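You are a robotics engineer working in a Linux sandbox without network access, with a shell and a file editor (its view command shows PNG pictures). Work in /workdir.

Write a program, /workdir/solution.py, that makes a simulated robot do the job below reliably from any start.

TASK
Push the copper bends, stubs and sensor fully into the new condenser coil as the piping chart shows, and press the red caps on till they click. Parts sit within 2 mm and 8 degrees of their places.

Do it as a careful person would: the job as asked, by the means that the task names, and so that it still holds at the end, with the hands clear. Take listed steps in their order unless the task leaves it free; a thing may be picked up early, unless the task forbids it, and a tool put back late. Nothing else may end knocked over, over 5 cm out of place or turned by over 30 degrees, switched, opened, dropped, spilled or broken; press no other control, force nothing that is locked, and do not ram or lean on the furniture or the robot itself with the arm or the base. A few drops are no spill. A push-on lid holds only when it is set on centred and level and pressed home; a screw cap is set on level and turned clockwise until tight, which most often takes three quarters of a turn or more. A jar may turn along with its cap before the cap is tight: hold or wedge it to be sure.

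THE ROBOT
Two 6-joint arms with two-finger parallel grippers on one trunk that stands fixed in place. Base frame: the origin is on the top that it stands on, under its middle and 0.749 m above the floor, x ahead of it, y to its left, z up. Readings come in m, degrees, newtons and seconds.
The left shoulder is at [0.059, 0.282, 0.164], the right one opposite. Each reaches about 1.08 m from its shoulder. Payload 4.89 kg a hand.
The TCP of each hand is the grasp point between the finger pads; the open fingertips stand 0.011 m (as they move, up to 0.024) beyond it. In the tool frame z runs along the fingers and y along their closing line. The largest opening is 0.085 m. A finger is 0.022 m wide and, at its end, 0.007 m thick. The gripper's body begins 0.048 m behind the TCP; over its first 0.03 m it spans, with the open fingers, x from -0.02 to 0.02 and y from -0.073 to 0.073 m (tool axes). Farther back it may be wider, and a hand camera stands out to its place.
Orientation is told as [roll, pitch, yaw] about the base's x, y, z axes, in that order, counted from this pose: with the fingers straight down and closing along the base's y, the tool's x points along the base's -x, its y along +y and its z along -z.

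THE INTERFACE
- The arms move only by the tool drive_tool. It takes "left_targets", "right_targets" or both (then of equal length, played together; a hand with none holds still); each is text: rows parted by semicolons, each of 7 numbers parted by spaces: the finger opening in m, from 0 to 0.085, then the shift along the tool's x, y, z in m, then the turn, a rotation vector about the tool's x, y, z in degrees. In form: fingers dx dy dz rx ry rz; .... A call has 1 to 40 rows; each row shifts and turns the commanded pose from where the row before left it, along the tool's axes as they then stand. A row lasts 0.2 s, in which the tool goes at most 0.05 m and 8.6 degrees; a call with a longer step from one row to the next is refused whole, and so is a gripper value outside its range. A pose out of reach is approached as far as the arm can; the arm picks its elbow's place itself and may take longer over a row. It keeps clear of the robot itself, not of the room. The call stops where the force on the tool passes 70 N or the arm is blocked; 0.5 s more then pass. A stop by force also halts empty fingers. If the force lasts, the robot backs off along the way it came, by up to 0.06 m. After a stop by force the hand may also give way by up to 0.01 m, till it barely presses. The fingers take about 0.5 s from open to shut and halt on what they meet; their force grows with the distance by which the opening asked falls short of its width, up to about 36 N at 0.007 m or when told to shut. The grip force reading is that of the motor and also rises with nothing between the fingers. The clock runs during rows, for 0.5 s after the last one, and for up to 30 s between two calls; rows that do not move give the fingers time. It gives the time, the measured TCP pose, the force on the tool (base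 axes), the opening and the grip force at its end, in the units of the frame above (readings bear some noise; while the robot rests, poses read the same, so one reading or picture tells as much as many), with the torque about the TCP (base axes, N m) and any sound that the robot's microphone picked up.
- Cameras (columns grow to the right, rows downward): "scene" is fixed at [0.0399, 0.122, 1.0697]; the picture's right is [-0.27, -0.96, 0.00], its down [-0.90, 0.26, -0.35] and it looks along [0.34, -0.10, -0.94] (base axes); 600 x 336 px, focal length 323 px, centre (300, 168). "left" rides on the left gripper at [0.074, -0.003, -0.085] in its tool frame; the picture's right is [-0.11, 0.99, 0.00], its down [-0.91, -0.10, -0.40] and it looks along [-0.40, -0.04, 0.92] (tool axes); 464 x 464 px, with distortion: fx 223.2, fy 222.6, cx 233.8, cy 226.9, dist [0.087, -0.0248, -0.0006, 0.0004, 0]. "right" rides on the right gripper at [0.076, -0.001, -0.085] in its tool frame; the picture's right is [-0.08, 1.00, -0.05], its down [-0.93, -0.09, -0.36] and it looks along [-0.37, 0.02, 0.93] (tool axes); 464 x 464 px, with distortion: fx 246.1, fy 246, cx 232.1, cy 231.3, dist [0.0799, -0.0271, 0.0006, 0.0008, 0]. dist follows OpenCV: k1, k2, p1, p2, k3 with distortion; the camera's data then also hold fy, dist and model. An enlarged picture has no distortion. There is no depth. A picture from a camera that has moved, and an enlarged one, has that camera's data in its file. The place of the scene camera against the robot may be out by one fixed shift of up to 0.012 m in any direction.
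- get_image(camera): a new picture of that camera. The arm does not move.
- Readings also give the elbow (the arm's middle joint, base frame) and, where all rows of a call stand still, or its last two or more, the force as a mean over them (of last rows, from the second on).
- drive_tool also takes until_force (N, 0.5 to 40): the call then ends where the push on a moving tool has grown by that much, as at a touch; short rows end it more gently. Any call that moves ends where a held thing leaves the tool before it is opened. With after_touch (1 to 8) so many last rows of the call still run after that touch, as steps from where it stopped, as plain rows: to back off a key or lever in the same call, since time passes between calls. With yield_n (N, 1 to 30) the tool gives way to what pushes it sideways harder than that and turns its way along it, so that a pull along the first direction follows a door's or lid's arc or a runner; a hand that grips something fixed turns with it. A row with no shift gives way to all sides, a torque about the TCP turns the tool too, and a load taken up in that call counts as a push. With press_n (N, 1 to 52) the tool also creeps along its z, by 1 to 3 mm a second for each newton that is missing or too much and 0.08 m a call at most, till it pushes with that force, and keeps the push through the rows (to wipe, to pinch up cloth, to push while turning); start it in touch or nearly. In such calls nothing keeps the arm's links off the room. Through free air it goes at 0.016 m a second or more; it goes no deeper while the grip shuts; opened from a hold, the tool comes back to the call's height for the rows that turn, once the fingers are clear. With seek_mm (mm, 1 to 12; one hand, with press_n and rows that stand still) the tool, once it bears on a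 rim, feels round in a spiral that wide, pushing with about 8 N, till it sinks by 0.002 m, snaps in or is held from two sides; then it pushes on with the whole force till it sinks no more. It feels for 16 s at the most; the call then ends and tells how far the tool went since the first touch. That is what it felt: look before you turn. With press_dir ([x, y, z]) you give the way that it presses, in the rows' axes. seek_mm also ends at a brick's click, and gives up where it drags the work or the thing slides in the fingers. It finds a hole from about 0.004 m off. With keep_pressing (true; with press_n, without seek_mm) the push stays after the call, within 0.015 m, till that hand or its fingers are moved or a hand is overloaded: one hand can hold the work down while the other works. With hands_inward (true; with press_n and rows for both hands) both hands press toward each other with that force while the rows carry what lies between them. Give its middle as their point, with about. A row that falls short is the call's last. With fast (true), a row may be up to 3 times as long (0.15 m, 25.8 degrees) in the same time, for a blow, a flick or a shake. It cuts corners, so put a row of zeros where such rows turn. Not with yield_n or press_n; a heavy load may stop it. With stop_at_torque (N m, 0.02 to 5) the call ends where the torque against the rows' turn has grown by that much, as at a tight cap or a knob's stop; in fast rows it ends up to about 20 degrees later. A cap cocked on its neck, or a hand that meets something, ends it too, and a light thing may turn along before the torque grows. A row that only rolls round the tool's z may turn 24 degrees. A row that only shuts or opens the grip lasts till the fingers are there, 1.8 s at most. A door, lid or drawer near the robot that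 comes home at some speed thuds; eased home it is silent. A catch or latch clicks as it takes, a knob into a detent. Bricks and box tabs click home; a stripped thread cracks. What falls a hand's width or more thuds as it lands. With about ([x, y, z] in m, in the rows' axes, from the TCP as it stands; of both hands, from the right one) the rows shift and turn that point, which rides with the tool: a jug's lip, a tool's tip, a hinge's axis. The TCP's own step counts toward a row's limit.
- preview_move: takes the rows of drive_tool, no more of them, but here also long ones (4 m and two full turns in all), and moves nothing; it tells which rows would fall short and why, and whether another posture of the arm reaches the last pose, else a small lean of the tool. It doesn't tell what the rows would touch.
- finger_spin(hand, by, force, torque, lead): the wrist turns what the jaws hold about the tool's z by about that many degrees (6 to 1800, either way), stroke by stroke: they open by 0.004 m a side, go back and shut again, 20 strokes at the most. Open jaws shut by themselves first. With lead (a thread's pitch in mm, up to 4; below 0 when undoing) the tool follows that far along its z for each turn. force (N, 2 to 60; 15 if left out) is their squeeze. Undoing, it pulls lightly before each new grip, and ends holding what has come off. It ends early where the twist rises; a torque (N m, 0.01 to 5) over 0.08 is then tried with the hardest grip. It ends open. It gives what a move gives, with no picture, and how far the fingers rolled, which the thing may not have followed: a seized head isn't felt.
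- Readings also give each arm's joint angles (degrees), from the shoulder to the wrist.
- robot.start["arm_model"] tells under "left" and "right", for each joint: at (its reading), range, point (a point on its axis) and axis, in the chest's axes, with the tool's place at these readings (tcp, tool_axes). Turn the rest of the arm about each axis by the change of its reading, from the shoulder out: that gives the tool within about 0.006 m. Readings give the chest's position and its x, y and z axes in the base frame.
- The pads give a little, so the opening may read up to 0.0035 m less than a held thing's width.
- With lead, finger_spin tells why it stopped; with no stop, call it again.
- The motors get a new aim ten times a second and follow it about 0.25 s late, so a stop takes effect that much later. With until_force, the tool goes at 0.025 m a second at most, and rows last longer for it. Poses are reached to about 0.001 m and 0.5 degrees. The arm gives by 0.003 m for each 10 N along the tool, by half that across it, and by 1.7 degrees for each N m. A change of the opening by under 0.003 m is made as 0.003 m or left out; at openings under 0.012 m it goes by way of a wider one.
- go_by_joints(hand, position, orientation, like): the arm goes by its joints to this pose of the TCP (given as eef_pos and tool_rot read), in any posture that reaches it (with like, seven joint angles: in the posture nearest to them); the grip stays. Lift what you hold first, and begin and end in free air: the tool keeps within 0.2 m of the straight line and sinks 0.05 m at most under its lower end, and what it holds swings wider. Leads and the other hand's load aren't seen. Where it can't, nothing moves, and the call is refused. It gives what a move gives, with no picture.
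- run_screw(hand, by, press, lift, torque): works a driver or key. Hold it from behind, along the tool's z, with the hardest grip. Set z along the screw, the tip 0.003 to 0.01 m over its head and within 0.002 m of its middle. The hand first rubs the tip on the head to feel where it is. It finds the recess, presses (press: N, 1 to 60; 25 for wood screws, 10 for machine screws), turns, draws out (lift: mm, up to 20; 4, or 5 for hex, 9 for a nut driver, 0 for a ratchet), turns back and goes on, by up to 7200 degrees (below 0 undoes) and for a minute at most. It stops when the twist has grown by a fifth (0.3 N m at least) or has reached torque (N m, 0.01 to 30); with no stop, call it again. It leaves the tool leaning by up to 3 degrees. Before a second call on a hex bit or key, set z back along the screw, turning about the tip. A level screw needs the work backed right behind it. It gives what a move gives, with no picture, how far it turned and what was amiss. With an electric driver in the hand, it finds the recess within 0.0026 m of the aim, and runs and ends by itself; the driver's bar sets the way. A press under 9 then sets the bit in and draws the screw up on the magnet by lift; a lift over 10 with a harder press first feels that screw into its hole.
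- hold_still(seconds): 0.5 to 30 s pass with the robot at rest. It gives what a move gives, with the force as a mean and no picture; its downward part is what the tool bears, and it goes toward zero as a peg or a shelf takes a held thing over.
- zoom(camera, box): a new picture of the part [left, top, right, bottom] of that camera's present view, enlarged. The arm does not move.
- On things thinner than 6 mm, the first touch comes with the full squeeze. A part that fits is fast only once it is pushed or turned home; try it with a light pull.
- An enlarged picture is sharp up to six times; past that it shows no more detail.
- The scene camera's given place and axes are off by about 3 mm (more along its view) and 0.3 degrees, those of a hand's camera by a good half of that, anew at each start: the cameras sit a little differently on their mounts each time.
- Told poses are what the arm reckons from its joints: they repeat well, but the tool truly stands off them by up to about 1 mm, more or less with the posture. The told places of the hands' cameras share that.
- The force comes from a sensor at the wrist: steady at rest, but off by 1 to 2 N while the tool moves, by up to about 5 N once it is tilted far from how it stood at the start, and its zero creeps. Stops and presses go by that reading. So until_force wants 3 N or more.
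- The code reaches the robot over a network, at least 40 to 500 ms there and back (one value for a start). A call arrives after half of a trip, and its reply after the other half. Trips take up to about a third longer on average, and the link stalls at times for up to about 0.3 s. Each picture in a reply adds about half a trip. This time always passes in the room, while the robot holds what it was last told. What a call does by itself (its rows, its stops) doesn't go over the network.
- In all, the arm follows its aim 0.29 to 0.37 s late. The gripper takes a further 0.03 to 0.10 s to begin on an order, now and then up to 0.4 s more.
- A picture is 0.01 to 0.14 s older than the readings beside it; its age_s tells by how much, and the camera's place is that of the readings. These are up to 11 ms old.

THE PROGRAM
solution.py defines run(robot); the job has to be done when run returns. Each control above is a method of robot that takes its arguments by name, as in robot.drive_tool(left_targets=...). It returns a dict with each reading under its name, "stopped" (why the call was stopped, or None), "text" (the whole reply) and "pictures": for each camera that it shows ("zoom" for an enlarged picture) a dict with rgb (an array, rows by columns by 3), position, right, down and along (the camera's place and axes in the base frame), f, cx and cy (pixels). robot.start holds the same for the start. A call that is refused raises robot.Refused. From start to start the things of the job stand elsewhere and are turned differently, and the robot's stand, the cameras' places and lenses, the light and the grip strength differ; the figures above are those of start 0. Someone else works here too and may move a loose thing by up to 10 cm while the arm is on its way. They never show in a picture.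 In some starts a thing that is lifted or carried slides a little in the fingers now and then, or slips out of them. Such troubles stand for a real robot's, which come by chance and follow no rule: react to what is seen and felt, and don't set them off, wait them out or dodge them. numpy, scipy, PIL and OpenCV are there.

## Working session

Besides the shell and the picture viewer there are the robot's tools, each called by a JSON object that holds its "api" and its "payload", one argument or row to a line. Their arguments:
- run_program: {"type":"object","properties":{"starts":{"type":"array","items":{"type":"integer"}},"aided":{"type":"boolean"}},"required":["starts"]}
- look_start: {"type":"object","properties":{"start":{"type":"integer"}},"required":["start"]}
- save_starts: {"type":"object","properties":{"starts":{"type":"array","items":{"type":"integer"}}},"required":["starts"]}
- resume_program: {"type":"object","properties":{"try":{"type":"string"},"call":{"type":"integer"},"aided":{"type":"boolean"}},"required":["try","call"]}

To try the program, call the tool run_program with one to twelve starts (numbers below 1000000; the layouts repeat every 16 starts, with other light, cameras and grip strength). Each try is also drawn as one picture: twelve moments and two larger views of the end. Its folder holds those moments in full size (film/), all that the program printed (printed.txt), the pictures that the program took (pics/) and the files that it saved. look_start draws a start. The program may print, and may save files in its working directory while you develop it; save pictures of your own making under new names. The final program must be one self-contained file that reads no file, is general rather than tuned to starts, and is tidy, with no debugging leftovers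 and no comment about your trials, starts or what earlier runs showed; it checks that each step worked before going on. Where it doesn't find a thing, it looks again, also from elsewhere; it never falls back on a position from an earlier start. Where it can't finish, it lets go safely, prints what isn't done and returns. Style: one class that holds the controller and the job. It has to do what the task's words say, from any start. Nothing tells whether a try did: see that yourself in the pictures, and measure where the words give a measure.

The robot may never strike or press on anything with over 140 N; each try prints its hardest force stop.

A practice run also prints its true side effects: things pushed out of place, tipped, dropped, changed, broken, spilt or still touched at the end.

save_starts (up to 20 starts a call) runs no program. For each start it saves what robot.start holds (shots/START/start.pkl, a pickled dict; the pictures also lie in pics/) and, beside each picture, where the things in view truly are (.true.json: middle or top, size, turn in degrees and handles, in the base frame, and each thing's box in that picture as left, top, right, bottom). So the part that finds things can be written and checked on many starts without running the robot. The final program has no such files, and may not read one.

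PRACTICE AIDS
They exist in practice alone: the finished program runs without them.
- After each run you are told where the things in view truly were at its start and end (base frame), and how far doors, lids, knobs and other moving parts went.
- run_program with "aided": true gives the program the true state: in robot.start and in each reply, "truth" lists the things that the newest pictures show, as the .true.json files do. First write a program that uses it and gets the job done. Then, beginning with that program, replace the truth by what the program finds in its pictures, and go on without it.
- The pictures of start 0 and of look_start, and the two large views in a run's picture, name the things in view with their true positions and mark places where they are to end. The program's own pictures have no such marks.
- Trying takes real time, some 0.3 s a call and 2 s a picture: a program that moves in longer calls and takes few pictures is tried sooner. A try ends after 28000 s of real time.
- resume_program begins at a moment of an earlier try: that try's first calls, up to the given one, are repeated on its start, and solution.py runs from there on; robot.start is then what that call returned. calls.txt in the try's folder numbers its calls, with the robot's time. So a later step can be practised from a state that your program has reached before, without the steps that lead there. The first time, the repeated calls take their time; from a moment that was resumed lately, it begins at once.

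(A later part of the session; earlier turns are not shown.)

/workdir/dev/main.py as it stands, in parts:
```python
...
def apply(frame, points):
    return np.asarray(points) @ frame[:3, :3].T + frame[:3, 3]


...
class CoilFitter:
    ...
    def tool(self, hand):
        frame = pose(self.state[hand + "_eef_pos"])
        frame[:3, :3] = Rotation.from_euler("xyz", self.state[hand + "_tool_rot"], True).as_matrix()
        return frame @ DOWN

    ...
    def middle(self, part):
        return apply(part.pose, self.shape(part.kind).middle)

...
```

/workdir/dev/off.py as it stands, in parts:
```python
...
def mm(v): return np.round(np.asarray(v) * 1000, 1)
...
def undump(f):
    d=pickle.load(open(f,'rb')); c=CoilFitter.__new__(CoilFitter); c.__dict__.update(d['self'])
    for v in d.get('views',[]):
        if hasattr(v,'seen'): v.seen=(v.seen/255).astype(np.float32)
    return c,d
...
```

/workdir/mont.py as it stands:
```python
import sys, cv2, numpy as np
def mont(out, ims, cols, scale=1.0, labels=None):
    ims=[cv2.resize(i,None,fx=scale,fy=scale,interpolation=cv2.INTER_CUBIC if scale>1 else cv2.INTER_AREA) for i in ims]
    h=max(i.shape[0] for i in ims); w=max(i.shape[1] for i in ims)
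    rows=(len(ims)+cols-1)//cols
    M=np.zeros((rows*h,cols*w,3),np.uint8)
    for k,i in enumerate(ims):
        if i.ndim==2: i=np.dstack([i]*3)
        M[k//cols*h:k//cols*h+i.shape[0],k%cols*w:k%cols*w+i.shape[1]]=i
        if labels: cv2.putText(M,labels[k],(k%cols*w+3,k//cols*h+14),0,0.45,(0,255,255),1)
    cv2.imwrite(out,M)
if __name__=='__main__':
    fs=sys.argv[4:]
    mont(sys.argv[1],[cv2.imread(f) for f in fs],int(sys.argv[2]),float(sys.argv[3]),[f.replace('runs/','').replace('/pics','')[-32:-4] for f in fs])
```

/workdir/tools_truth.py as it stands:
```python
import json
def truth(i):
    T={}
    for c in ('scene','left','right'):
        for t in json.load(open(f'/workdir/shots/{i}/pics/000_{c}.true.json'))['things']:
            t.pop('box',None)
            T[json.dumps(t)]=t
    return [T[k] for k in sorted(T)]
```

```bash
cd /workdir/dev && sed -n 1300,1730p main.py
```

```text
    def grips(self, kind, frame):
        """The ways to take a resting part by either hand, cheapest first."""
        found = []
        for cost, hold, point, width in holds(kind, self.scale):
            tool = frame @ hold
            if abs(tool[2, 1]) > 0.35 or tool[2, 2] > -0.45:
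                continue
            cost += 3 * (1 + tool[2, 2]) + 3 * abs(tool[2, 1])
            for hand in SIDE:
                joints = joints_for(hand, tool)
                if joints is not None:
                    price = (cost + abs(joints[5] - joints[0]) / 300 + max(75 - joints[2], 0) / 12
                             - 3 * SIDE[hand] * (tool[1, 3] + self.work[1, 3] / 2) + 0.3 * (hand != self.worker))
                    grip = SimpleNamespace(hand=hand, tool=tool, hold=inv(hold), point=point, drift=(0, 0),
                                           width=width, gap=round(width + JAW_SPARE, 3))
                    grip.cost = price + 3 * sum(alike(grip, other) for other in self.tried)
                    found.append(grip)
        return sorted(found, key=lambda grip: grip.cost)

    @staticmethod
    def way_out(choice):
        """Poses on the way up from a grip: between the jaws at first, then drifting as it says."""
        start = 0.012 * (np.array([0, 0, 1]) - choice.tool[2, 1] * choice.tool[:3, 1])
        return [choice.tool] + [pose(start + height * np.r_[choice.drift, 1]) @ choice.tool
                                for height in (0, 0.012, 0.028, 0.048)]

    def room(self, choice, solids, need=LEAST_ROOM):
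        """The least clearance on the way to and from a grip, or one that is less than needed."""
        joints = joints_for(choice.hand, choice.tool)
        least = -1.0 if joints is None else 0.002 * abs(joints - JOINT_RANGE).min()
        for tool in self.way_out(choice):
            if least >= need:
                least = min(least, self.clearance(choice.hand, tool, choice.gap, solids))
        return least

    def eased(self, grip, kind, solids):
        """The grip turned and shifted a little, to where it has most room."""
        pad, pinch = pose(apply(grip.hold, grip.point)), pose(grip.point)
        on_a_round = kind not in SPAN or grip.point[0] != 0
        limits = [20 * on_a_round, 10, 0.003, 0.8, 0.8]

        def altered(amounts):
            spin, pitch, aside, *drift = np.tanh(amounts) * limits
            hold = (pad @ pose((aside, 0, 0), (0, pitch, 0)) @ inv(pad) @ grip.hold
                    @ pinch @ pose(turn=(0, 0, spin)) @ inv(pinch))
            changes = {"tool": grip.tool @ grip.hold @ inv(hold), "hold": hold, "drift": drift}
            return SimpleNamespace(**{**vars(grip), **changes})

        def crowding(amounts):
            rooms = [self.clearance(grip.hand, tool, grip.gap, solids) for tool in self.way_out(altered(amounts))]
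            return np.logaddexp.reduce(np.array(rooms) / -0.001) + 0.02 * amounts @ amounts

        simplex = np.vstack([np.zeros(5), 0.4 * np.eye(5)])
        return altered(minimize(crowding, simplex[0], method="Nelder-Mead",
                               options={"initial_simplex": simplex, "maxfev": 120}).x)

    def tight_grips(self, kind, grips, solids):
        """The roomiest of these grips that are unlike each other, each eased."""
        chosen = []
        for grip in sorted(grips, key=lambda grip: -self.clearance(grip.hand, grip.tool, grip.gap, solids)):
            if len(chosen) < 14 and not any(alike(grip, other) for other in chosen):
                chosen.append(grip)
        return sorted((self.eased(grip, kind, solids) for grip in chosen), key=lambda grip: grip.cost)

    def cheapest(self, choices, solids, need=LEAST_ROOM, usable=None):
        """Of choices sorted by cost, the best once lack of room is counted in; None if none fits."""
        best, least = None, np.inf
        for choice in choices:
            if choice.cost >= least:
                break
            room = self.room(choice, solids, need)
            cost = choice.cost + 3 * max(1 - room / 0.008, 0) ** 2
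            if room >= need and cost < least and (usable is None or usable(choice)):
                best, least = choice, cost
        return best

    def placings(self, grip, targets, lean):
        """The tool poses that put a gripped part at these (cost, pose, slot), cheapest first."""
        found, offset = [], inv(grip.hold)
        for cost, frame, slot in targets:
            tool = raised(frame @ offset, 0 if slot else 0.002)
            steep = -tool[2, 2] > math.cos(math.radians(lean)) and abs(tool[2, 1]) < 0.2
            joints = joints_for(grip.hand, tool) if steep else None
            if joints is not None:
                price = cost + abs(joints[5] - joints[0]) / 200 + abs(joints[4] - 90) / 60
                found.append(SimpleNamespace(hand=grip.hand, tool=tool, pose=frame, slot=slot, cost=price,
                                             drift=(0, 0), gap=round(grip.width + 0.007, 3)))
        return sorted(found, key=lambda placing: placing.cost)

    def way_in(self, search, grip, need=LEAST_ROOM):
        """How a part so gripped goes into an open slot, or None."""
        targets = [(-6 * SIDE[grip.hand] * slot.pose[1, 3], self.seat(grip.hand, slot) @ spin, slot)
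                   for slot in self.open_slots(search.kind) for spin in self.shape(search.kind).spins]
        return self.cheapest(self.placings(grip, targets, 56), search.solids, need)

    def free_spots(self, solids):
        """A few roomy places on the bench, each with the room round it."""
        spots = apply(self.work, grid(np.arange(-0.14, 0.25, 0.02), np.arange(-0.4, 0.41, 0.02), 0).reshape(-1, 3))
        worth, found = np.minimum(distances(spots, solids), 0.09), []
        worth[norm(abs(spots[:, :2]) - abs(SHOULDER[:2]), axis=1) < 0.27] = 0
        while worth.max() > 0.04 and len(found) < 6:
            found.append((spots[worth.argmax()], worth.max()))
            worth[norm(spots - found[-1][0], axis=1) < 0.12] = 0
        return found

    def leading_on(self, search, choices, need, key, onward):
        """The cheapest choice from which there is a way onward; each key is looked into only once."""
        def usable(choice):
            if key(choice) not in search.known:
                search.known[key(choice)] = onward(choice)
            return search.known[key(choice)]

        hopeful = (choice for choice in choices if search.known.get(key(choice), True))
        return self.cheapest(hopeful, search.solids, need, usable)

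    def way_down(self, search, grip, moves, need=LEAST_ROOM):
        """How to set a gripped part on free bench, so many moves from its slot (0: anyhow), or None."""
        kind, body = search.kind, self.shape(search.kind)
        if moves == 0:
            height = max(apply(grip.hold, body.skin)[:, 2].max(), fingertip(0) + 0.002)
            stances = [pose((0, 0, height), turn) @ DOWN @ grip.hold for turn in ALL_ROUND[::2]]
        else:
            stances = [pose(turn=turn) for turn in ALL_ROUND[::2]]
            stances += [lying @ spin for lying in self.stances(kind, 45)[-8:] for spin in body.spins]
        targets = [(norm(spot - self.aim[grip.hand][:3, 3]) - 20 * room - 4 * stance[2, 2], pose(spot) @ stance, None)
                   for spot, room in search.spots for stance in stances]
        return self.leading_on(
            search, self.placings(grip, targets, 68), need, lambda rest: (moves, signature(kind, rest.pose)),
            lambda rest: moves == 0 or self.way_up(search, self.grips(kind, rest.pose), moves, search.spare))

    def way_up(self, search, grips, moves, need=LEAST_ROOM):
        """The best of the grips from which a resting part gets into a slot in so many moves, or None."""
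        def onward(grip):
            if moves == 1:
                return self.way_in(search, grip, search.spare / 3)
            return self.way_down(search, grip, moves - 1, search.spare)

        return self.leading_on(search, grips, need,
                               lambda grip: (moves, signature(search.kind, grip.hold), grip.hand), onward)

    def searches(self, kind, solids):
        """Searches for a way into a slot, with their numbers of moves: first those with room to spare."""
        roomy, tight = (SimpleNamespace(kind=kind, solids=solids, spots=self.free_spots(solids),
                                        spare=spare, known={}) for spare in (0.0075, 0.003))
        return (roomy, 1), (roomy, 2), (tight, 1), (roomy, 3), (tight, 2)

    def plan_grip(self, part):
        """The grip with which a resting part's way into a slot begins, or None."""
        solids, grips = self.obstacles(but=part), self.grips(part.kind, part.pose)
        searches = self.searches(part.kind, solids)
        best = self.way_up(searches[0][0], grips, 1, 0.003)
        if best is None:
            grips = sorted(grips + self.tight_grips(part.kind, grips, solids), key=lambda grip: grip.cost)
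        for search, moves in searches:
            best = best or self.way_up(search, grips, moves)
        return best

    def plan_drag(self, part):
        """How shut fingertips can draw a part towards open bench: the hand, its pose and the shift."""
        solids, skin = self.obstacles(but=part), apply(part.pose, self.shape(part.kind).skin[::5])

        def crowding(shift):
            gaps = [distances(skin + share * shift, solids).min() for share in (0.2, 0.4, 0.7, 1)]
            headroom = distances(skin + shift + [0, 0, 0.08], solids).min()
            return -20 * min(min(gaps) + 0.001, 0) - min(gaps[-1], 0.02) - headroom

        touches, crest = [], skin[skin[:, 2] > skin[:, 2].max() - 0.001]
        for lean in np.linspace(0, 60, 3000):
            towards, yaw = self.random.uniform(0, 360, 2)
            tool = pose(self.random.choice(crest), (0, 0, towards)) @ pose(turn=(lean, 0, 0)) @ downward((0, 0, 0), yaw)
            touches.append(tool @ pose((*np.tanh(10 * tool[2, :2]) * [0.011, 0.007], -fingertip(0))))
        touches = [(hand, tool) for tool in touches for hand in SIDE
                   if self.clearance(hand, tool, 0, solids) > 0.003]
        for shift in sorted((pose(turn=turn)[:3, 0] * 0.04 for turn in ALL_ROUND), key=crowding)[:6]:
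            for hand, tool in touches:
                if all(self.clearance(hand, pose(share * step) @ tool, 0, solids) > 0.003
                       for share in (1, 0.5) for step in (shift, shift + [0, 0, 0.04])):
                    return hand, tool, shift
        raise RuntimeError(f"the {NAME[part.kind]} cannot be reached where it is")

    # ------------------------------------------------------------------ handling one part

    def spans(self, hand, width):
        return -0.0035 < self.state[hand + "_opening"] - width < 0.005

    def check_grip(self):
        hand, held = self.worker, self.held
        fallen = "left the tool" in str(self.state["stopped"])
        if self.spans(hand, held.width) and not fallen:
            return
        self.aim = {either: self.tool(either) for either in SIDE}
        held.width = self.state[hand + "_opening"]
        if fallen or held.width < 0.003:
            self.held = None
        raise self.missing(f"the {NAME[held.kind]} has slipped")

    def pick(self, part, grip):
        hand, solids = grip.hand, self.obstacles(but=part)
        self.worker = hand
        self.tried.append(grip)
        self.set_gap(hand, grip.gap)
        self.travel(hand, self.way_out(grip)[-1], [grip.tool])
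        view = self.look_down(hand, self.middle(part), 0.05)
        frame = self.refine(part.kind, part.pose, [view], np.array([0.002, 0.002, 1e-5, 0.01, 0.01, 1]))
        if len(self.edges(part.kind, frame, view, 0.002)[0]) < 25:
            frame = part.pose
        elif self.sharpness(part.kind, frame, [view]) < 0.35:
            raise self.missing(f"the {NAME[part.kind]} is no longer where it was")
        way = [frame @ inv(part.pose) @ tool for tool in self.way_out(grip)]
        self.go(hand, *way[-2::-1], until_force=10)
        self.set_gap(hand, 0)
        if not self.spans(hand, grip.width):
            self.set_gap(hand, grip.gap)
            raise self.missing(f"the fingers missed the {NAME[part.kind]}")
        self.held = SimpleNamespace(kind=part.kind, pose=inv(self.tool(hand)) @ frame, width=grip.width,
                                    measured=False)
        self.parts = [other for other in self.parts if other is not part]
        load, gap = self.load(hand), round(grip.width, 3)

        def lift(shift):
            return [pose((*shift, 0)) @ tool for tool in way[1:]]

        def ease(shift):
            room = min(self.clearance(hand, tool, gap, solids, load=load) for tool in lift(shift)[1:])
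            return min(room, 0.005) - norm(shift) / 10

        shift = max(grid((0, -0.006, 0.006), (0, -0.006, 0.006)).reshape(-1, 2), key=ease)
        self.go(hand, raised(way[0], 0.003), *lift(shift))

    def drag(self, part):
        """Slides a part out of a corner in which the fingers cannot close on it."""
        hand, tool, shift = self.plan_drag(part)
        self.set_gap(hand, 0)
        self.travel(hand, raised(pose(shift) @ tool, 0.04), [tool])
        self.go(hand, raised(tool, 0.004), until_force=8)
        zero = self.force(hand)
        self.feel_down(hand, raised(tool, -0.005), 3)
        self.press(hand, zero + 6)
        self.follow(hand, [pose(shift) @ self.aim[hand]], 0.003, until_force=15)
        self.back_off(hand, 0.04)
        self.mishaps.append(self.middle(part))
        part.pose, part.examined = pose(0.7 * shift) @ part.pose, False

    def let_go(self, hand, gap, height):
        self.set_gap(hand, gap)
        self.held = None
        self.back_off(hand, height)

    def set_down(self, rest):
        hand, kind = rest.hand, self.held.kind
        self.travel(hand, raised(rest.tool, 0.05), [rest.tool])
        self.go(hand, raised(rest.tool, 0.003), until_force=8)
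        self.feel_down(hand, raised(rest.tool, -0.007), 3)
        self.parts.append(SimpleNamespace(kind=kind, pose=rest.pose, quality=1.0, examined=False))
        self.let_go(hand, rest.gap + 0.006, 0.06)

    def insert(self, placing):
        """Leads the part in as far as its tight fit and lets go; False if it would not enter."""
        hand, tool, depth = placing.hand, placing.tool, DEPTH[placing.slot.kind]
        above = raised(tool, depth + 0.03)
        self.travel(hand, above, [tool])

        def push(force):
            goal = raised(self.aim[hand], tool[2, 3] - self.aim[hand][2, 3] - 0.007)
            return self.feel_down(hand, goal, force) - 0.007

        if self.follow(hand, [raised(tool, depth + 0.002)], until_force=8):
            left = push(8)
            if left > 0.004:
                left = push(16)
            if abs(left - depth) < 0.003:
                way = [float(v) for v in -self.aim[hand][2, :3]]
                self.drive(hand, np.zeros((3, 6)), press_n=18, press_dir=way, seek_mm=4)
                self.aim[hand] = self.tool(hand)
                left = push(16)
            if depth - 0.0045 < left < depth - 0.0015:
                left = push(30)
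            if -0.003 < left < depth - 0.003:
                placing.slot.filled = True
                self.let_go(hand, placing.gap, 0.035)
                return True
        self.back_off(hand, above[2, 3] - self.aim[hand][2, 3], 0.01)
        return False

    def press_home(self, hand, slot):
        """Presses on the part with the shut fingertips, and checks how deep it then sits."""
        top = apply(self.seat(hand, slot), (0, 0, HEIGHT[slot.kind] * self.scale + fingertip(0)))
        yaw = turn_of(self.seat(hand, slot))[2]
        hover, solids = DEPTH[slot.kind] + 0.004, self.obstacles()
        above = self.easiest(hand, [(0, downward(top + [0, 0, hover], yaw + turn)) for turn in range(0, 360, 15)], 0, 0.008,
                             lambda tool: self.clearance(hand, raised(tool, 0.004 - hover), 0, solids) > 0.002)
        self.set_gap(hand, 0)
        self.travel(hand, above, [raised(above, -hover)])
        zero = self.force(hand)
        self.follow(hand, [raised(above, -hover - 0.004)], 0.0025, until_force=5)
        proud = self.tool(hand)[2, 3] - top[2]
        caps_home = sum(other.home for other in self.slots if other.kind == "cap")
        for force in PRESS_FORCES:
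            if not slot.home and -0.0025 < proud < DEPTH[slot.kind] - 0.002:
                proud = self.press(hand, zero + force) - top[2]
                slot.home = -0.0025 < proud < SEATED_WITHIN and (slot.kind != "cap" or self.clicks > caps_home)
        self.back_off(hand, 0.05)
        slot.filled = proud > -0.0025
        if not slot.filled:
            raise self.missing(f"no {NAME[slot.kind]} is felt at {slot.label}")
        if not slot.home:
            raise RuntimeError(f"the {NAME[slot.kind]} at {slot.label} does not go home")

    def present_grip(self):
        return SimpleNamespace(hand=self.worker, hold=self.held.pose, width=self.held.width)

    def handle(self, part, kinds):
        """Brings a part into its slot, or to a free spot where it can be gripped better."""
        grip = self.cheapest(self.grips(part.kind, part.pose), self.obstacles(but=part))
        hand = grip.hand if grip else "left" if part.pose[1, 3] > 0 else "right"
        self.examine(OTHER[hand] if self.failures(self.middle(part)) == 1 else hand, part)
        if part.kind not in kinds or not self.open_slots(part.kind):
            return
        grip = self.plan_grip(part)
        if grip is None:
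            self.drag(part)
            return
        self.pick(part, grip)
        search, _ = self.searches(part.kind, self.obstacles())[0]
        for _ in range(3):
            self.measure_held(self.worker)
            placing = self.way_in(search, self.present_grip())
            if placing is None:
                break
            if self.insert(placing):
                self.press_home(self.worker, placing.slot)
                return
        self.put_aside()

    def put_aside(self):
        searches = self.searches(self.held.kind, self.obstacles())
        for search, moves in (*searches[:3], (searches[0][0], 0)):
            rest = self.way_down(search, self.present_grip(), moves)
            if rest:
                self.set_down(rest)
                return
        raise RuntimeError(f"there is no room to set the {NAME[self.held.kind]} down")

    def recover(self):
        """After a step that failed: lifts the hands out of the work and frees them."""
        for hand in SIDE:
            if self.tool(hand)[2, 3] < self.work[2, 3] + 0.2:
                self.follow(hand, [raised(self.aim[hand], 0.05)], 0.02, until_force=20)
        if self.held is not None:
            self.put_aside()

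    # ------------------------------------------------------------------ the job

    def prepare(self):
        for hand in SIDE:
            x, y, z = self.aim[hand][:3, 3]
            self.go(hand, raised(self.aim[hand], max(0.38 - z, 0)), downward((min(x, 0.45), y, 0.38)))
        coil = self.find_coil()
        for hand in ("right", "left"):
            self.place_coil(hand, coil)
            coil = self.calibrate(hand, coil)
        self.worker = "left"
        self.read_chart()

    def attempt(self, step, *arguments):
        try:
            step(*arguments)
            return True
        except RuntimeError as trouble:
            print("Setback:", trouble)
            return False

    def failures(self, place):
        return sum(norm(place - mishap) < 0.02 for mishap in self.mishaps)

    def next_step(self, kinds, thorough):
        """The step that brings this stage on, its arguments and its place; None if there is none.

        A thorough search also takes a close look at what seemed to be parts of other kinds.
        """
        for slot in self.slots:
            place = (self.work @ slot.pose)[:3, 3]
            if slot.kind in kinds and slot.filled and not slot.home and self.failures(place) < 3:
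                hands = sorted(SIDE, key=lambda hand: -SIDE[hand] * place[1])
                return self.press_home, (hands[self.failures(place) % 2], slot), place
        wanted = [kind for kind in kinds if self.open_slots(kind)]
        choice = [part for part in self.parts if part.quality > 0 and self.failures(self.middle(part)) < 3
                  and part.kind in (wanted if part.examined else NAME if thorough else kinds)]
        if not wanted or not choice:
            return None
        part = min(choice, key=lambda part: 2 * self.failures(self.middle(part)) + (part.pose[2, 2] < 0.9)
                   + 5 * max(0.6 - part.quality, 0) + 2 * (abs(part.pose[1, 3] - self.work[1, 3]) > 0.42)
                   - SIDE[self.worker] * part.pose[1, 3])
        return self.handle, (part, kinds), self.middle(part)

    def do_stage(self, kinds):
        slots = [slot for slot in self.slots if slot.kind in kinds and not slot.home]
        self.mishaps, self.tried, searches = [], [], 0
        for _ in range(45 + 4 * len(slots)):
            if self.held is not None:
                self.attempt(self.recover)
                continue
            wanted = any(self.open_slots(kind) for kind in kinds)
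            if wanted and not self.surveyed:
                self.attempt(self.survey)
            found = self.next_step(kinds, searches == 2)
            if found is None:
                if not wanted or searches == 3:
                    return
                searches, self.surveyed = searches + 1, False
            elif not self.attempt(found[0], *found[1]):
                self.mishaps.append(found[2])
                self.attempt(self.recover)

    def run(self):
        if self.attempt(self.prepare):
            for kinds in STAGES:
                self.do_stage(kinds)
        self.attempt(self.recover)
        for hand in SIDE:
            self.attempt(self.park, hand)
        undone = [f"{NAME[slot.kind]} at {slot.label}" for slot in self.slots if not slot.home]
        if undone or not self.slots:
            print("Not done:", ", ".join(undone) or "no part is fitted")
        else:
            print("All parts are pressed home.")


def run(robot):
    CoilFitter(robot).run()
```

```bash
cd /workdir/dev && cat hooks.py build.sh sum.sh lg.sh w2.py; ./lg.sh 016 21 545 22
```

```text
# ---- development hooks (not part of the final program)
import pickle, time, traceback, copy
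np.set_printoptions(precision=4, suppress=True, linewidth=220)
TN = {"short": "short return", "tall": "tall cross", "necked": "necked", "collared": "collared", "sensor": "coil sensor", "cap": "dust cap"}
LOG = []
MAXSET, MAXT = 14, 2000
INJECT = {}; FORCEDRAG = {}
def log(*a):
    LOG.append(' '.join(str(x) for x in a))
    open('log.txt', 'a').write(LOG[-1] + '\n')
def mm(v): return np.round(np.asarray(v) * 1000, 1)
class Rec:
    def __init__(s, r): s.r = r; s.start = r.start; s.Refused = r.Refused; s.truth = r.start.get('truth') or []; s.n = 0; s.pics = 0
    def __getattr__(s, name):
        def f(**kw):
            rep = getattr(s.r, name)(**kw); s.n += 1
            if name in ('zoom', 'get_image'): s.truth = rep.get('truth') or []; s.pics += 1
            if rep.get('stopped') and 'as much as was asked' not in rep['stopped']: log('   STOP call', s.n, rep['stopped'][:200])
            if name == 'drive_tool':
                ex = [l for l in rep['text'].split('\n') if not l.startswith(('left_', 'right_', 'right joints', 'left joints', 'chest', 't:', 'stopped', 'stops so far', 'hardest press'))]
                if ex: log('   NOTE call', s.n, 't', rep['t'], str(ex)[:300])
            return rep
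        return f
def slim(views): return [SimpleNamespace(**{k: ((v * 255).astype(np.uint8) if k == 'seen' else v) for k, v in vars(w).items() if k not in ('warm', 'red', 'blue', 'ground', 'warmth', 'light')}) for w in views]
class Dev(CoilFitter):
    k = 0
    def dump(s, tag, **kw):
        s.k += 1
        kw['self'] = {k: v for k, v in vars(s).items() if k != 'robot'}
        kw['self']['state'] = {k: v for k, v in s.state.items() if k != 'pictures'}
        kw['truth'] = s.robot.truth; kw['call'] = s.robot.n
        kw['self']['lens'] = {k: SimpleNamespace(**dict(vars(v), rgb=np.zeros(v.rgb.shape[:2] + (0,)))) for k, v in s.lens.items()}
        pickle.dump(kw, open('%03d_%s.pkl' % (s.k, tag), 'wb'))
    def true(s, kind, p):
        c = [t for t in s.robot.truth if TN[kind] in t['name']]
        if not c: return None
        t = min(c, key=lambda t: norm(np.array(t['centre']) - p))
        return t if norm(np.array(t['centre']) - p) < 0.03 else None
    def cmp(s, kind, T):
        p = apply(T, s.shape(kind).middle); t = s.true(kind, p)
        tilt = np.degrees(np.arccos(np.clip(T[2, 2], -1, 1))); yaw = np.degrees(np.arctan2(T[1, 0], T[0, 0]))
        o = f'{kind} at {mm(p)} tilt {tilt:.1f}'
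        if t: o += f' ERR {mm(p - t["centre"])} truetilt {t["tilt"]}' + (f' dyaw {(yaw - t["yaw"] + 90) % 180 - 90:.1f}' if kind in SPAN else '')
        return o
    def fit_coil(s, views, coil, rim_height=None):
        s.dump('coil', views=views, coil=coil, rim=rim_height)
        r = super().fit_coil(views, coil, rim_height); log('coil', r[0], mm(r[1][:3, 3]), turn_of(r[1]), rim_height); return r
    def locate_chart(s, view):
        s.dump('chart', views=[view]); r = super().locate_chart(view); log('chart', (inv(s.work) @ r[0])[:3, 3], s.decode_chart(r[1]) is not None); return r
    def find_parts(s, views):
        s.dump('survey', views=slim(views)); t = time.process_time()
        r = super().find_parts(views)
        log('survey', s.k, 'call', s.robot.n, 'cpu %.1f' % (time.process_time() - t))
        for p in r: log('    S %.2f' % p.quality, s.cmp(p.kind, p.pose))
        return r
    def fit_held(s, views):
        r = super().fit_held(views); s.dump('held', views=slim(views), result=r); d = r.pose @ inv(s.held.pose)
        log('  held', s.k, 'q %.2f' % r.quality, 'foot moved', mm((r.pose - s.held.pose)[:3, 3]), np.round(turn_of(d), 1), s.cmp(r.kind, s.tool(s.worker) @ r.pose)); return r
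    def fit_resting(s, point, views):
        r = super().fit_resting(point, views); s.dump('fit', views=slim(views), point=point, result=r)
        log('  fit', s.k, len(views), 'q %.2f' % r.quality, s.cmp(r.kind, r.pose)); return r
    def handle(s, part, kinds):
        log('HANDLE', part.kind, mm(s.middle(part)), 'call', s.robot.n, 't', s.state['t'], 'cpu %.0f' % time.process_time())
        return super().handle(part, kinds)
    def pick(s, part, grip):
        log('  pick', grip.hand, 'w', mm(grip.width), 'cost %.1f' % grip.cost, 'tooltilt %.0f' % np.degrees(np.arccos(min(1, -grip.tool[2, 2]))), 'room', mm(s.room(grip, s.obstacles(but=part))), 'q', np.round(joints_for(grip.hand, grip.tool)), 'call', s.robot.n)
        super().pick(part, grip); log('  picked', mm(s.state[grip.hand + '_opening']), 't', s.state['t'])
    def measure_held(s, hand):
        k = s.held.kind; r = np.random.default_rng(int(s.state['t'] * 100))
        if INJECT.get(k) and not s.held.measured and r.random() < INJECT[k].pop():
            try: way = s.route(hand, s.easiest(hand, [(0, s.work @ downward((0.12, SIDE[hand] * .04, .24), y)) for y in (35, -35, 145, -145)], 0, .02)) or []
            except RuntimeError: way = []
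            way = way[:int(r.random() ** 2 * len(way))]
            while way and abs(apply(inv(s.work), way[-1][:3, 3])[0]) < .06 and abs(apply(inv(s.work), way[-1][:3, 3])[1]) < .22: way.pop()
            if way: s.go(hand, *way)
            w = s.held.width; s.held = None; s.set_gap(hand, w + .01); s.drive(hand, np.zeros((3, 6))); s.nset -= 1
            raise s.missing('INJECTED drop of ' + k + ' at %s' % mm(apply(inv(s.work), s.tool(hand)[:3, 3])))
        return super().measure_held(hand)
    def plan_drag(s, part):
        r = super().plan_drag(part); log('  DRAG', r[0], 'tooltilt %.0f' % np.degrees(np.arccos(min(1, -r[1][2, 2]))), mm(r[2]), 'call', s.robot.n); return r
    def plan_grip(s, part):
        if part.pose[2, 2] < .5 and FORCEDRAG.get(part.kind): FORCEDRAG[part.kind] -= 1; return None
        return super().plan_grip(part)
    def feel_down(s, hand, goal, force):
        r = super().feel_down(hand, goal, force); log('  feel', mm(s.tool(hand)[:3, 3] - (s.tgt if s.tgt is not None else goal)[:3, 3]), s.state[hand + '_wrist_force']); return r
    tgt = None
    def insert(s, placing):
        log('  insert', placing.slot.label, 'tooltilt %.0f' % np.degrees(np.arccos(min(1, -placing.tool[2, 2]))), 'room', mm(s.room(placing, s.obstacles())), 'call', s.robot.n); s.tgt = placing.tool
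        try: r = super().insert(placing)
        finally: s.tgt = None
        if not r: log('  INSERT FAILED')
        return r
    def set_down(s, rest):
        log('  SETDOWN', mm(rest.pose[:3, 3]), 'upright' if rest.pose[2, 2] > .9 else 'lying', 'call', s.robot.n); return super().set_down(rest)
    top = None
    def press(s, hand, force):
        a = s.tool(hand)[:3, 3]; c = s.clicks; r = super().press(hand, force)
        if s.top is not None: log('  press', s.pk, hand, 'from', mm(a - s.top), 'to', mm(s.tool(hand)[:3, 3] - s.top), s.state[hand + '_wrist_force'], 'click' if s.clicks > c else '')
        return r
    def press_home(s, hand, slot):
        s.top = apply(s.seat(hand, slot), (0, 0, HEIGHT[slot.kind] * s.scale + fingertip(0))); s.pk = slot.kind
        try: return super().press_home(hand, slot)
        finally: s.top = None
    nset = 0
    def attempt(s, step, *a):
        if s.nset > MAXSET or s.state['t'] > MAXT: raise KeyError('abort')
        try: step(*a); return True
        except RuntimeError as e:
            s.nset += 1
            log('SETBACK', e, 'call', s.robot.n, 't', s.state['t'], [f.name for f in traceback.extract_tb(e.__traceback__)][1:]); s.dump('setback'); return False
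    def final(s):
        if not s.robot.truth or not s.slots: return
        seen = {}
        for h, y in (('left', 0.1), ('right', -0.1)):
            s.set_gap(h, WIDE); s.travel(h, s.work @ downward((0.0, y, 0.25)))
            for dy in (-0.05, 0.05):
                s.look(h, apply(s.work, (0, y + dy, 0.1)), 0.08)
                for i, sl in enumerate(s.slots):
                    t = s.true(sl.kind, apply(s.work @ sl.pose, s.shape(sl.kind).middle))
                    if t: seen[i] = t
        for i, sl in enumerate(s.slots):
            t = seen.get(i)
            log('FINAL', sl.kind, sl.label, *((mm(t['centre'] - apply(s.work @ sl.pose, s.shape(sl.kind).middle)), t['tilt'], t['foot_top_z']) if t else ['MISSING']))
def run(robot):
    t = time.time(); d = Dev(Rec(robot))
    try:
        d.run(); log('END', sum(s.home for s in d.slots), 'calls', d.robot.n, 'pics', d.robot.pics, 't', d.state['t'], 'real %.0f cpu %.0f' % (time.time() - t, time.process_time()))
        d.final()
    except Exception:
        log(traceback.format_exc()); print('CRASH'); d.dump('crash')
#!/bin/bash
# build.sh [python statement appended]
cd /workdir; cat dev/main.py dev/hooks.py > solution.py; echo "$1" >> solution.py; python3 -m py_compile solution.py
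#!/bin/bash
# sum.sh NNN[_startX] [width] [lines]: one block per try
for d in /workdir/runs/$1*; do echo "== $(basename $d) $(grep -h ^END $d/log.txt) | home $(grep -c '^FINAL.*\[' $d/log.txt)"; grep -h -E "SETBACK|STOP call|FAILED|DRAG|SETDOWN|Error|NOTE" $d/log.txt | grep -v -e "heard: snap'" -e "it sank" -e "heard: thud" | sed -e "s/'handle', 'handle', //" -e "s/  */ /g" -e "s/SETBACK //" -e "s/ t [0-9.]* / /" -e "s/'//g" -e "s/\(INJECTED.*\) \[measure.*/\1/" | cut -c1-${2:-150} | head -${3:-8}; done
#!/bin/bash
# lg.sh run start fromcall lines
awk -v c=$3 '{ if (match($0,/call [0-9]+/)) { n=substr($0,RSTART+5,RLENGTH-5)+0; if (n>=c) f=1 } } f' /workdir/runs/$1_start$2/log.txt | grep -v -e "^    S" -e "hardest press" -e "heard: snap" -e FINAL -e picked ${5:+-e "^  feel" -e "^  press"} | sed -e "s/'handle', 'handle', //" -e "s/  */ /g" | cut -c1-150 | head -$4
from off import *
import re
for dd in sorted(glob.glob('../runs/'+sys.argv[1])):
    calls=[(int(re.search(r'call (\d+)',l)[1]),'left' if 'left hand' in l else 'right') for l in open(dd+'/log.txt') if 'out of reach' in l]
    for f in sorted(glob.glob(dd+'/*_setback.pkl')):
        c,d=undump(f)
        for n,h in calls:
            if 0<=d['call']-n<=2:
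                q=np.delete(c.state[h+'_joint angles'],2); sh,el,wr,tl=arm_frames(h,q); up=moved(sh,link_solids()[0]); fa=moved(el,link_solids()[1]); hb=hand_balls(c.gap[h]); oth=c.arm_solids(OTHER[h]); tr=c.screens()[:3]
                def allb(S): return [round(1000*x) for x in (spacing(tl,HAND_GUARD,S),spacing(tl,hb,S),spacing(wr,link_balls()[2],S))]
                print(f[8:19],n,h[0],np.round(q),'gap',c.gap[h],'upper',allb(up),'base',allb(arm_base(h)),'fore',allb(fa)[:2],'trunk',allb(tr),round(1000*spacing(el,link_balls()[1],tr)),round(1000*spacing(sh,link_balls()[0],tr)),'other',min(allb(oth)),round(1000*spacing(sh,link_balls()[0],oth)))
HANDLE necked [ 191.7 -184.7 6.1] call 551 t 1193.0 cpu 136
 fit 50 2 q 0.94 necked at [ 209.8 -186.2 5.7] tilt 89.7 ERR [-0.2 0.8 -0.3] truetilt 90
 fit 51 3 q 0.94 necked at [ 209.7 -186.3 5.4] tilt 90.0 ERR [-0.3 0.7 -0.6] truetilt 90
 pick right w 6.3 cost 4.7 tooltilt 21 room 8.7 q [ 46. -0. 143. 130. 107. -38.] call 557
 STOP call 562 stopped in row 1 (right hand): the force on the tool passed its limit at 70 N (the readings are from after the stop); the commanded pos
SETBACK the fingers missed the necked stub call 563 t 1232.4 ['pick', 'pick']
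survey 53 call 590 cpu 7.2
HANDLE collared [ 289.8 -526.8 25.2] call 590 t 1276.2 cpu 156
 NOTE call 593 t 1289.5 ["right hand out of reach, approached as far as the arm can: row 8 (row 8: the arm would meet the robot's body; short by 0.02 
SETBACK the right hand was held up call 594 t 1290.7 ['examine', 'travel', 'go']
 NOTE call 595 t 1292.0 ["right hand out of reach, approached as far as the arm can: row 1 (row 1: the arm would meet the robot's body; short by 0.009
HANDLE collared [224.5 114. 8.3] call 595 t 1292.0 cpu 156
SETBACK the right hand was held up call 597 t 1298.5 ['examine', 'travel', 'go']
HANDLE necked [287.8 425.3 22.2] call 598 t 1301.5 cpu 157
 fit 56 2 q 0.14 cap at [281.9 397. 9.2] tilt 0.8
 fit 57 3 q 0.26 necked at [282.8 394.6 6.2] tilt 91.0
SETBACK what looked like a necked stub is none on a closer look call 604 t 1316.2 ['examine']
HANDLE collared [ 289.8 -526.8 25.2] call 606 t 1328.5 cpu 168
 fit 59 2 q 0.81 collared at [ 289.9 -527.7 25.2] tilt 0.8 ERR [ 0.9 -0.7 0.2] truetilt 0
 pick right w 12.1 cost -1.7 tooltilt 1 room 10.9 q [-56. -28. 155. 127. 91. -58.] call 611
 held 60 q 0.90 foot moved [-1.9 0.4 0.8] [-0.3 -1.5 0. ] collared at [ 430.2 -145.7 200.3] tilt 1.4 ERR [ 1.2 -0.7 -0.7] truetilt 1
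 insert front 11 tooltilt 1 room 7.1 call 623
```

```bash
cd /workdir/dev && grep -n "STOP call 562" ../runs/016_start21/log.txt | cut -c1-400; sed -n '556,566p' ../runs/016_start21/calls.txt | cut -c1-420; ls ../runs/016_start21 | head -80 | tr '\n' ' '; cat show.py; cat off.py
```

```text
196:   STOP call 562 stopped in row 1 (right hand): the force on the tool passed its limit at 70 N (the readings are from after the stop); the commanded pose is now the measured one
556 1208.5 s drive_tool
557 1208.8 s zoom
558 1221.2 s drive_tool
559 1225.4 s drive_tool
560 1225.7 s zoom
561 1229.6 s drive_tool
562 1230.8 s drive_tool
563 1232.4 s drive_tool
564 1235.4 s drive_tool
565 1237.4 s drive_tool
566 1241.2 s drive_tool
001_coil.pkl 002_coil.pkl 003_coil.pkl 004_coil.pkl 005_coil.pkl 006_chart.pkl 007_survey.pkl 008_fit.pkl 009_held.pkl 010_fit.pkl 011_held.pkl 012_fit.pkl 013_held.pkl 014_fit.pkl 015_held.pkl 016_fit.pkl 017_held.pkl 018_fit.pkl 019_held.pkl 020_fit.pkl 021_fit.pkl 022_fit.pkl 023_fit.pkl 024_held.pkl 025_fit.pkl 026_fit.pkl 027_held.pkl 028_fit.pkl 029_held.pkl 030_fit.pkl 031_held.pkl 032_fit.pkl 033_held.pkl 034_setback.pkl 035_fit.pkl 036_held.pkl 037_fit.pkl 038_setback.pkl 039_survey.pkl 040_fit.pkl 041_held.pkl 042_fit.pkl 043_setback.pkl 044_survey.pkl 045_fit.pkl 046_fit.pkl 047_setback.pkl 048_fit.pkl 049_fit.pkl 050_fit.pkl 051_fit.pkl 052_setback.pkl 053_survey.pkl 054_setback.pkl 055_setback.pkl 056_fit.pkl 057_fit.pkl 058_setback.pkl 059_fit.pkl 060_held.pkl 061_fit.pkl 062_fit.pkl 063_setback.pkl 064_fit.pkl 065_fit.pkl 066_setback.pkl 067_survey.pkl 068_fit.pkl 069_fit.pkl 070_setback.pkl 071_fit.pkl 072_fit.pkl 073_held.pkl 074_fit.pkl 075_fit.pkl 076_held.pkl 077_fit.pkl 078_fit.pkl 079_held.pkl 080_fit.pkl """show.py pkl... : views with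 the fitted outline and masks"""
from off import *
CROP=float(os.environ.get('CROP',.065))
def panels(c,d,r=None,masks=True,size=300):
    r=r or d['result']; out=[]
    for v in d['views']:
        im=v.rgb[...,::-1].copy()
        pts=project(v,apply(r.pose,c.outline(r.kind,r.pose,v)[0]))
        for q in pts[::2]: cv2.circle(im,tuple(int(x) for x in q),1,(0,255,0),-1)
        out.append(im)
        if masks:
            m=np.dstack([v.blue,v.warm,v.red*v.warm])*200+(1-v.seen[...,None])*55
            out.append(m.astype(np.uint8))
        ctr=pts.mean(0); k=size/(CROP*pixels_per_metre(v,r.pose[:3,3])); A=np.array([[k,0,size/2-k*ctr[0]],[0,k,size/2-k*ctr[1]]])
        out[-1]=cv2.warpAffine(out[-1],A,(size,size)); out[-2]=cv2.warpAffine(v.rgb[...,::-1].copy(),A,(size,size))
        for q in pts[::2]@A[:,:2].T+A[:,2]:
            for j in (-1,-2): cv2.circle(out[j],tuple(int(x+.5) for x in q),0,(255,255,255),-1)
    return out
if __name__=='__main__':
    ims=[];lab=[]
    for a in sys.argv[1:]:
        run,s,k=a.split(':'); f=glob.glob(f'/workdir/runs/{int(run):03d}_start{s}/{int(k):03d}_*.pkl')[0]
        c,d=load(f)
        if os.environ.get('REFIT') and '_fit' in f: d['result']=c.fit_resting(d['point'],d['views'])
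        P=panels(c,d)[:4]; ims+=P; lab+=[a+' %s %.2f'%(d['result'].kind,d['result'].quality)]*len(P)
    mont('/workdir/pics/a.png',ims,4,labels=lab)
import sys, os; os.environ['OMP_NUM_THREADS']='1'; os.environ['OPENBLAS_NUM_THREADS']='1'
sys.path[:0]=['/workdir/dev','/workdir']
import pickle, glob, time, json
import main as M
from main import *
from mont import mont
from tools_truth import truth
np.set_printoptions(precision=4, suppress=True, linewidth=220)
def mm(v): return np.round(np.asarray(v) * 1000, 1)
KN={"short return bend":"short","tall crossover bend":"tall","necked liquid stub":"necked","collared gas stub":"collared","blue coil sensor":"sensor","red dust cap":"cap"}
def layout(i):
    P=[]
    for s in range(i%16,56,16):
        for t in truth(s):
            if t['name'] in KN and all(norm(np.array(t['centre'])-p['centre'])>.01 for p in P): P.append(t)
    return P
def fresh(s):
    return CoilFitter(SimpleNamespace(start=pickle.load(open(f'/workdir/shots/{s}/start.pkl','rb'))))
def undump(f):
    d=pickle.load(open(f,'rb')); c=CoilFitter.__new__(CoilFitter); c.__dict__.update(d['self'])
    for v in d.get('views',[]):
        if hasattr(v,'seen'): v.seen=(v.seen/255).astype(np.float32)
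    return c,d
_W={}
def balances(f):
    dd=os.path.dirname(f)
    if dd not in _W:
        if os.path.exists(dd+'/bal.pk'): _W[dd]=pickle.load(open(dd+'/bal.pk','rb'))
        else:
            L=[undump(g) for g in sorted(glob.glob(dd+'/*_coil.pkl'))]; L=[(c,d) for c,d in L if d['rim'] is not None]
            B={(h,'zoom'):c.bench_warmth(d['views']) for h,(c,d) in zip(('right','left'),L)}
            c,d=undump(sorted(glob.glob(dd+'/*_survey.pkl'))[0])
            for h in SIDE: B[h,'whole']=c.bench_warmth([v for v in d['views'] if abs(c.lens[h].focal[0]-v.focal[0])<.01][:1])
            _W[dd]=B; pickle.dump(B,open(dd+'/bal.tmp%d'%os.getpid(),'wb')); os.rename(dd+'/bal.tmp%d'%os.getpid(),dd+'/bal.pk')
    return _W[dd]
def load(f):
    """undump with the colours marked"""
    c,d=undump(f); c.random=np.random.default_rng(0)
    if not getattr(c,'wood',None): c.wood=balances(f)
    if '_survey' in f:
        for v in d['views']: c.mark_parts(v,v.camera[:3,3]*[1,1,0]+[.075,0,0],c.wood[min(SIDE,key=lambda h:abs(c.lens[h].focal[0]-v.focal[0])),'whole'])
    elif '_held' in f:
        for v in d['views']: c.mark_colours(v,np.array([0,0,.03]),min(c.wood[OTHER[c.worker],'zoom'],.15))
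    elif '_fit' in f:
        if 'point' not in d: d['point']=np.mean([apply(fr,c.shape(k).middle) for k,fr in d['guesses']],0)
        h=min(SIDE,key=lambda h:norm((c.tool(h)@c.mount[h]-d['views'][-1].camera)[:3,3]))
        for v in d['views']: c.mark_parts(v,d['point'],c.wood[h,'zoom'])
    return c,d
```

```bash
cd /workdir/dev && python3 w2.py '016_*'; python3 w2.py '015_*'; grep -h "out of reach" ../runs/01[56]*/log.txt | cut -c1-330
```

```text
016_start19 784 l [ -57.  -47.  146.   93.   76. -116.] gap 0.085 upper [15, 18, 94] base [98, 99, 123] fore [141, 63] trunk [396, 407, 392] 85 30 other 467 223
016_start21 389 r [-41. -53. 144.  95.  81. -71.] gap 0.085 upper [37, 46, 107] base [90, 97, 141] fore [101, 64] trunk [373, 377, 333] 154 -9 other 220 175
016_start21 593 r [-44. -52. 149. 110.  88. -22.] gap 0.085 upper [35, 42, 72] base [72, 79, 103] fore [95, 66] trunk [398, 405, 338] 136 -17 other 526 251
016_start21 595 r [ 50.   7. 126. 144.  80. -38.] gap 0.085 upper [302, 298, 183] base [314, 321, 253] fore [100, 64] trunk [85, 88, 143] 264 198 other 117 413
016_start24 421 l [-39. -58. 148. 101.  79. -47.] gap 0.085 upper [29, 36, 78] base [63, 70, 107] fore [101, 64] trunk [358, 362, 304] 167 0 other 508 199
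016_start24 424 l [-39. -56. 143.  93.  84. -32.] gap 0.085 upper [32, 52, 110] base [78, 85, 145] fore [96, 65] trunk [367, 381, 318] 164 -3 other 521 202
016_start24 949 l [-40. -54. 135.  90.  96.  13.] gap 0.085 upper [72, 102, 151] base [97, 123, 199] fore [110, 65] trunk [393, 400, 327] 156 -9 other 419 229
016_start29 726 l [-47. -52. 147. 106. 100.  47.] gap 0 upper [51, 58, 83] base [75, 92, 114] fore [102, 64] trunk [406, 413, 348] 118 -22 other 553 310
015_start21 775 r [ -5. -53. 146.  92.  75. -95.] gap 0.085 upper [13, 15, 95] base [94, 101, 124] fore [126, 63] trunk [199, 225, 256] 325 161 other 58 185
   NOTE call 775 t 1865.7 ["right hand out of reach, approached as far as the arm can: row 11 (row 11: the arm would meet the robot's body; short by 0.018 m and 0.0 degrees)"]
   NOTE call 784 t 1583.1 ["left hand out of reach, approached as far as the arm can: row 4 (row 4: the arm would meet the robot's body; short by 0.006 m and 2.0 degrees)"]
   NOTE call 389 t 827.5 ["right hand out of reach, approached as far as the arm can: row 13 (row 13: the arm would meet the robot's body; short by 0.005 m and 8.0 degrees)"]
   NOTE call 593 t 1289.5 ["right hand out of reach, approached as far as the arm can: row 8 (row 8: the arm would meet the robot's body; short by 0.02 m and 8.0 degrees)"]
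   NOTE call 595 t 1292.0 ["right hand out of reach, approached as far as the arm can: row 1 (row 1: the arm would meet the robot's body; short by 0.009 m and 0.0 degrees)"]
   NOTE call 421 t 882.0 ["left hand out of reach, approached as far as the arm can: row 3 (row 3: the arm would meet the robot's body; short by 0.005 m and 1.0 degrees)"]
   NOTE call 424 t 887.2 ["left hand out of reach, approached as far as the arm can: row 3 (row 3: the arm would meet the robot's body; short by 0.007 m and 3.0 degrees)"]
   NOTE call 949 t 2065.4 ["left hand out of reach, approached as far as the arm can: row 6 (row 6: the arm would meet the robot's body; short by 0.033 m and 5.0 degrees)"]
   NOTE call 726 t 1586.1 ["left hand out of reach, approached as far as the arm can: row 20 (row 20: the arm would meet the robot's body; short by 0.005 m and 5.0 degrees)"]
   NOTE call 728 t 1588.4 ["left hand out of reach, approached as far as the arm can: row 1 (row 1: the arm would meet the robot's body; short by 0.006 m and 0.0 degrees)"]
```

```bash
cd /workdir/dev && ls ../runs/016_start21/pics | grep -n -E "^(55[0-9]|56[0-9]|57[0-9])" | head; ls ../runs/016_start21/pics | head -5; ls ../runs/016_start21/pics | wc -l; python3 - <<'E'
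from off import *
c,d=undump('../runs/016_start21/051_fit.pkl'); r=d['result']; print(mm(apply(inv(c.work),c.middle(r))), (inv(c.work)@r.pose)[:3,2])
c,d=undump('../runs/016_start21/052_setback.pkl'); print({k:v for k,v in c.state.items() if k.startswith('right')}); print(mm(apply(inv(c.work),c.tool('right')[:3,3])), c.tried[-1].tool, c.tried[-1].point)
print([ (t['name'],t['centre']) for t in d['truth']])
E
grep -n -A25 "survey 53" ../runs/016_start21/log.txt | grep "  S "
```

```text
265:552_zoom.json
266:552_zoom.png
267:561_left.json
268:561_left.png
269:563_left.json
270:563_left.png
271:565_left.json
272:565_left.png
273:567_left.json
274:567_left.png
000_left.json
000_left.png
000_right.json
000_right.png
000_scene.json
522
[-97.3 -92.5   5.4] [-0.0038  1.      0.0007]
{'right_eef_pos': [0.2073, -0.1703, 0.0312], 'right_tool_rot': [-4.9, 20.6, 85.6], 'right_wrist_force': [-0.1, 0.1, -0.2], 'right_mean force': [-0.04, 0.48, 0.14], 'right_torque': [-0.13, 0.03, -0.01], 'right_opening': 0.014, 'right_grip_force': 0.3, 'right_joint angles': [46.7, -0.3, 0.0, 142.4, 128.9, 106.7, -37.9], 'right_elbow': [0.0528, -0.4171, 0.589], "right joints allow a turn about the tool's z of": [210.0, -130.0]}
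[-100.5  -76.6   31.2] [[-0.072  -0.9957  0.0585  0.2085]
 [-0.9333  0.0466 -0.3561 -0.1715]
 [ 0.3519 -0.0803 -0.9326  0.0288]
 [ 0.      0.      0.      1.    ]] [0.     0.     0.0392]
[('short return bend', [0.319, 0.073, 0.105]), ('short return bend', [0.304, 0.035, 0.105]), ('short return bend', [0.302, -0.269, 0.105]), ('short return bend', [0.312, -0.067, 0.105]), ('short return bend', [0.307, -0.176, 0.105]), ('short return bend', [0.318, -0.231, 0.105]), ('short return bend', [0.315, -0.02, 0.105]), ('short return bend', [0.309, -0.129, 0.105]), ('tall crossover bend', [0.315, -0.02, 0.114]), ('collared gas stub', [0.224, 0.114, 0.008]), ('tall crossover bend', [0.307, -0.176, 0.114]), ('necked liquid stub', [0.21, -0.187, 0.006]), ('collared gas stub', [0.289, -0.527, 0.025]), ('red dust cap', [0.252, -0.033, 0.009]), ('red dust cap', [0.259, -0.314, 0.009]), ('piping chart', [0.585, -0.189, 0.123])]
199-    S 0.68 sensor at [208.7  51.7  20.9] tilt 0.0
200-    S 0.75 necked at [ 203.2 -188.5   10.1] tilt 90.0 ERR [1.2 1.5 4.1] truetilt 90
201-    S 0.81 collared at [224.5 114.    8.3] tilt 90.0 ERR [ 0.5 -0.   0.3] truetilt 86
202-    S 0.73 cap at [252.3 -32.7  12.6] tilt 0.0 ERR [0.3 0.3 3.6] truetilt 0
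203-    S 0.53 cap at [284.3 372.1   9.1] tilt 90.0
204-    S 0.50 necked at [287.2 462.   10.1] tilt 90.0
205-    S 0.69 cap at [ 260.1 -313.    12.6] tilt 0.0 ERR [1.1 1.  3.6] truetilt 0
206-    S 0.76 collared at [ 289.8 -526.8   25.2] tilt 0.0 ERR [0.8 0.2 0.2] truetilt 0
207-    S 0.35 necked at [280.4 391.6  22.2] tilt 0.0
208-    S 0.41 necked at [287.8 425.3  22.2] tilt 0.0
209-    S 0.48 sensor at [297.7 508.4   5.8] tilt 90.0
```

```bash
cd /workdir/dev && ls ../runs/016_start21/pics | grep png | sed -n '128,136p'; python3 - <<'E'
from off import *
P='../runs/016_start21/pics/'
L=sorted(glob.glob(P+'*.png')); i=[k for k,f in enumerate(L) if '552_zoom' in f][0]
mont('/workdir/pics/a.png',[cv2.resize(cv2.imread(f),(400,400)) for f in L[i-3:i+1]],4)
E
```

```text
522_zoom.png
528_zoom.png
530_zoom.png
547_zoom.png
549_zoom.png
552_zoom.png
561_left.png
563_left.png
565_left.png
```

View /workdir/pics/a.png

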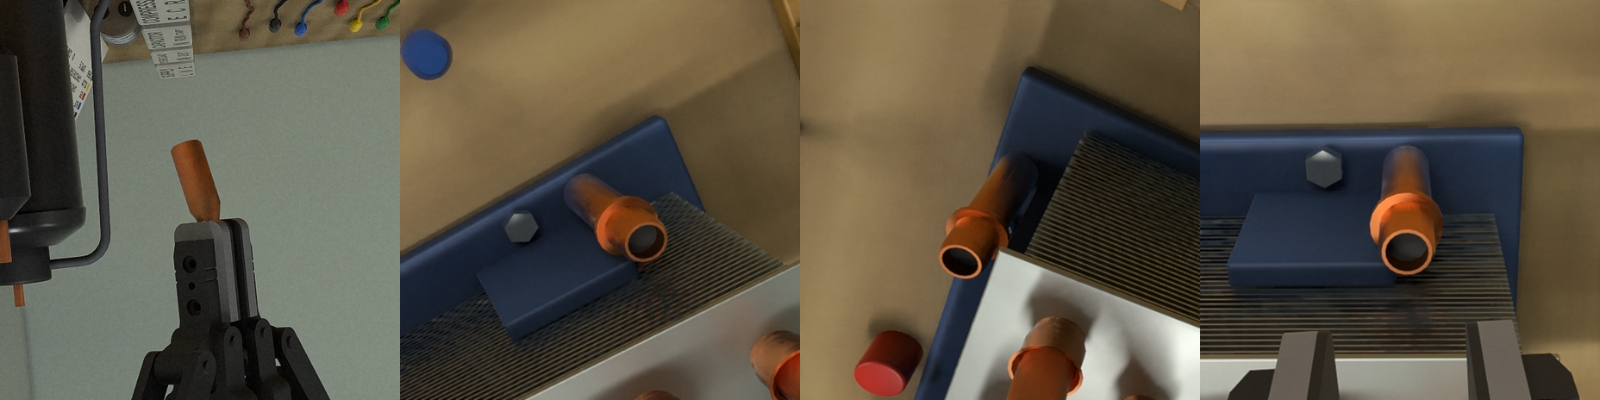

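```bash
cd /workdir/dev && cat > pic.py <<'E'
"""pic.py run start call [n]: the n last pictures up to this call"""
from off import *
run,s,call=sys.argv[1:4]; n=int(sys.argv[4]) if len(sys.argv)>4 else 4
D=f'../runs/{int(run):03d}_start{s}/'
k=sum(1 for l in open(D+'calls.txt') if l.split()[0].isdigit() and int(l.split()[0])<=int(call) and l.split()[-1] in('zoom','get_image'))
L=sorted((f for f in glob.glob(D+'pics/*.png') if '/000_' not in f),key=lambda f:int(os.path.basename(f).split('_')[0]))
print(k,len(L),L[k-n:k])
mont('/workdir/pics/a.png',[cv2.resize(cv2.imread(f),(400,400)) for f in L[k-n:k]],4)
E
python3 pic.py 16 21 562
```

```text
140 258 ['../runs/016_start21/pics/611_zoom.png', '../runs/016_start21/pics/613_zoom.png', '../runs/016_start21/pics/615_zoom.png', '../runs/016_start21/pics/619_zoom.png']
```

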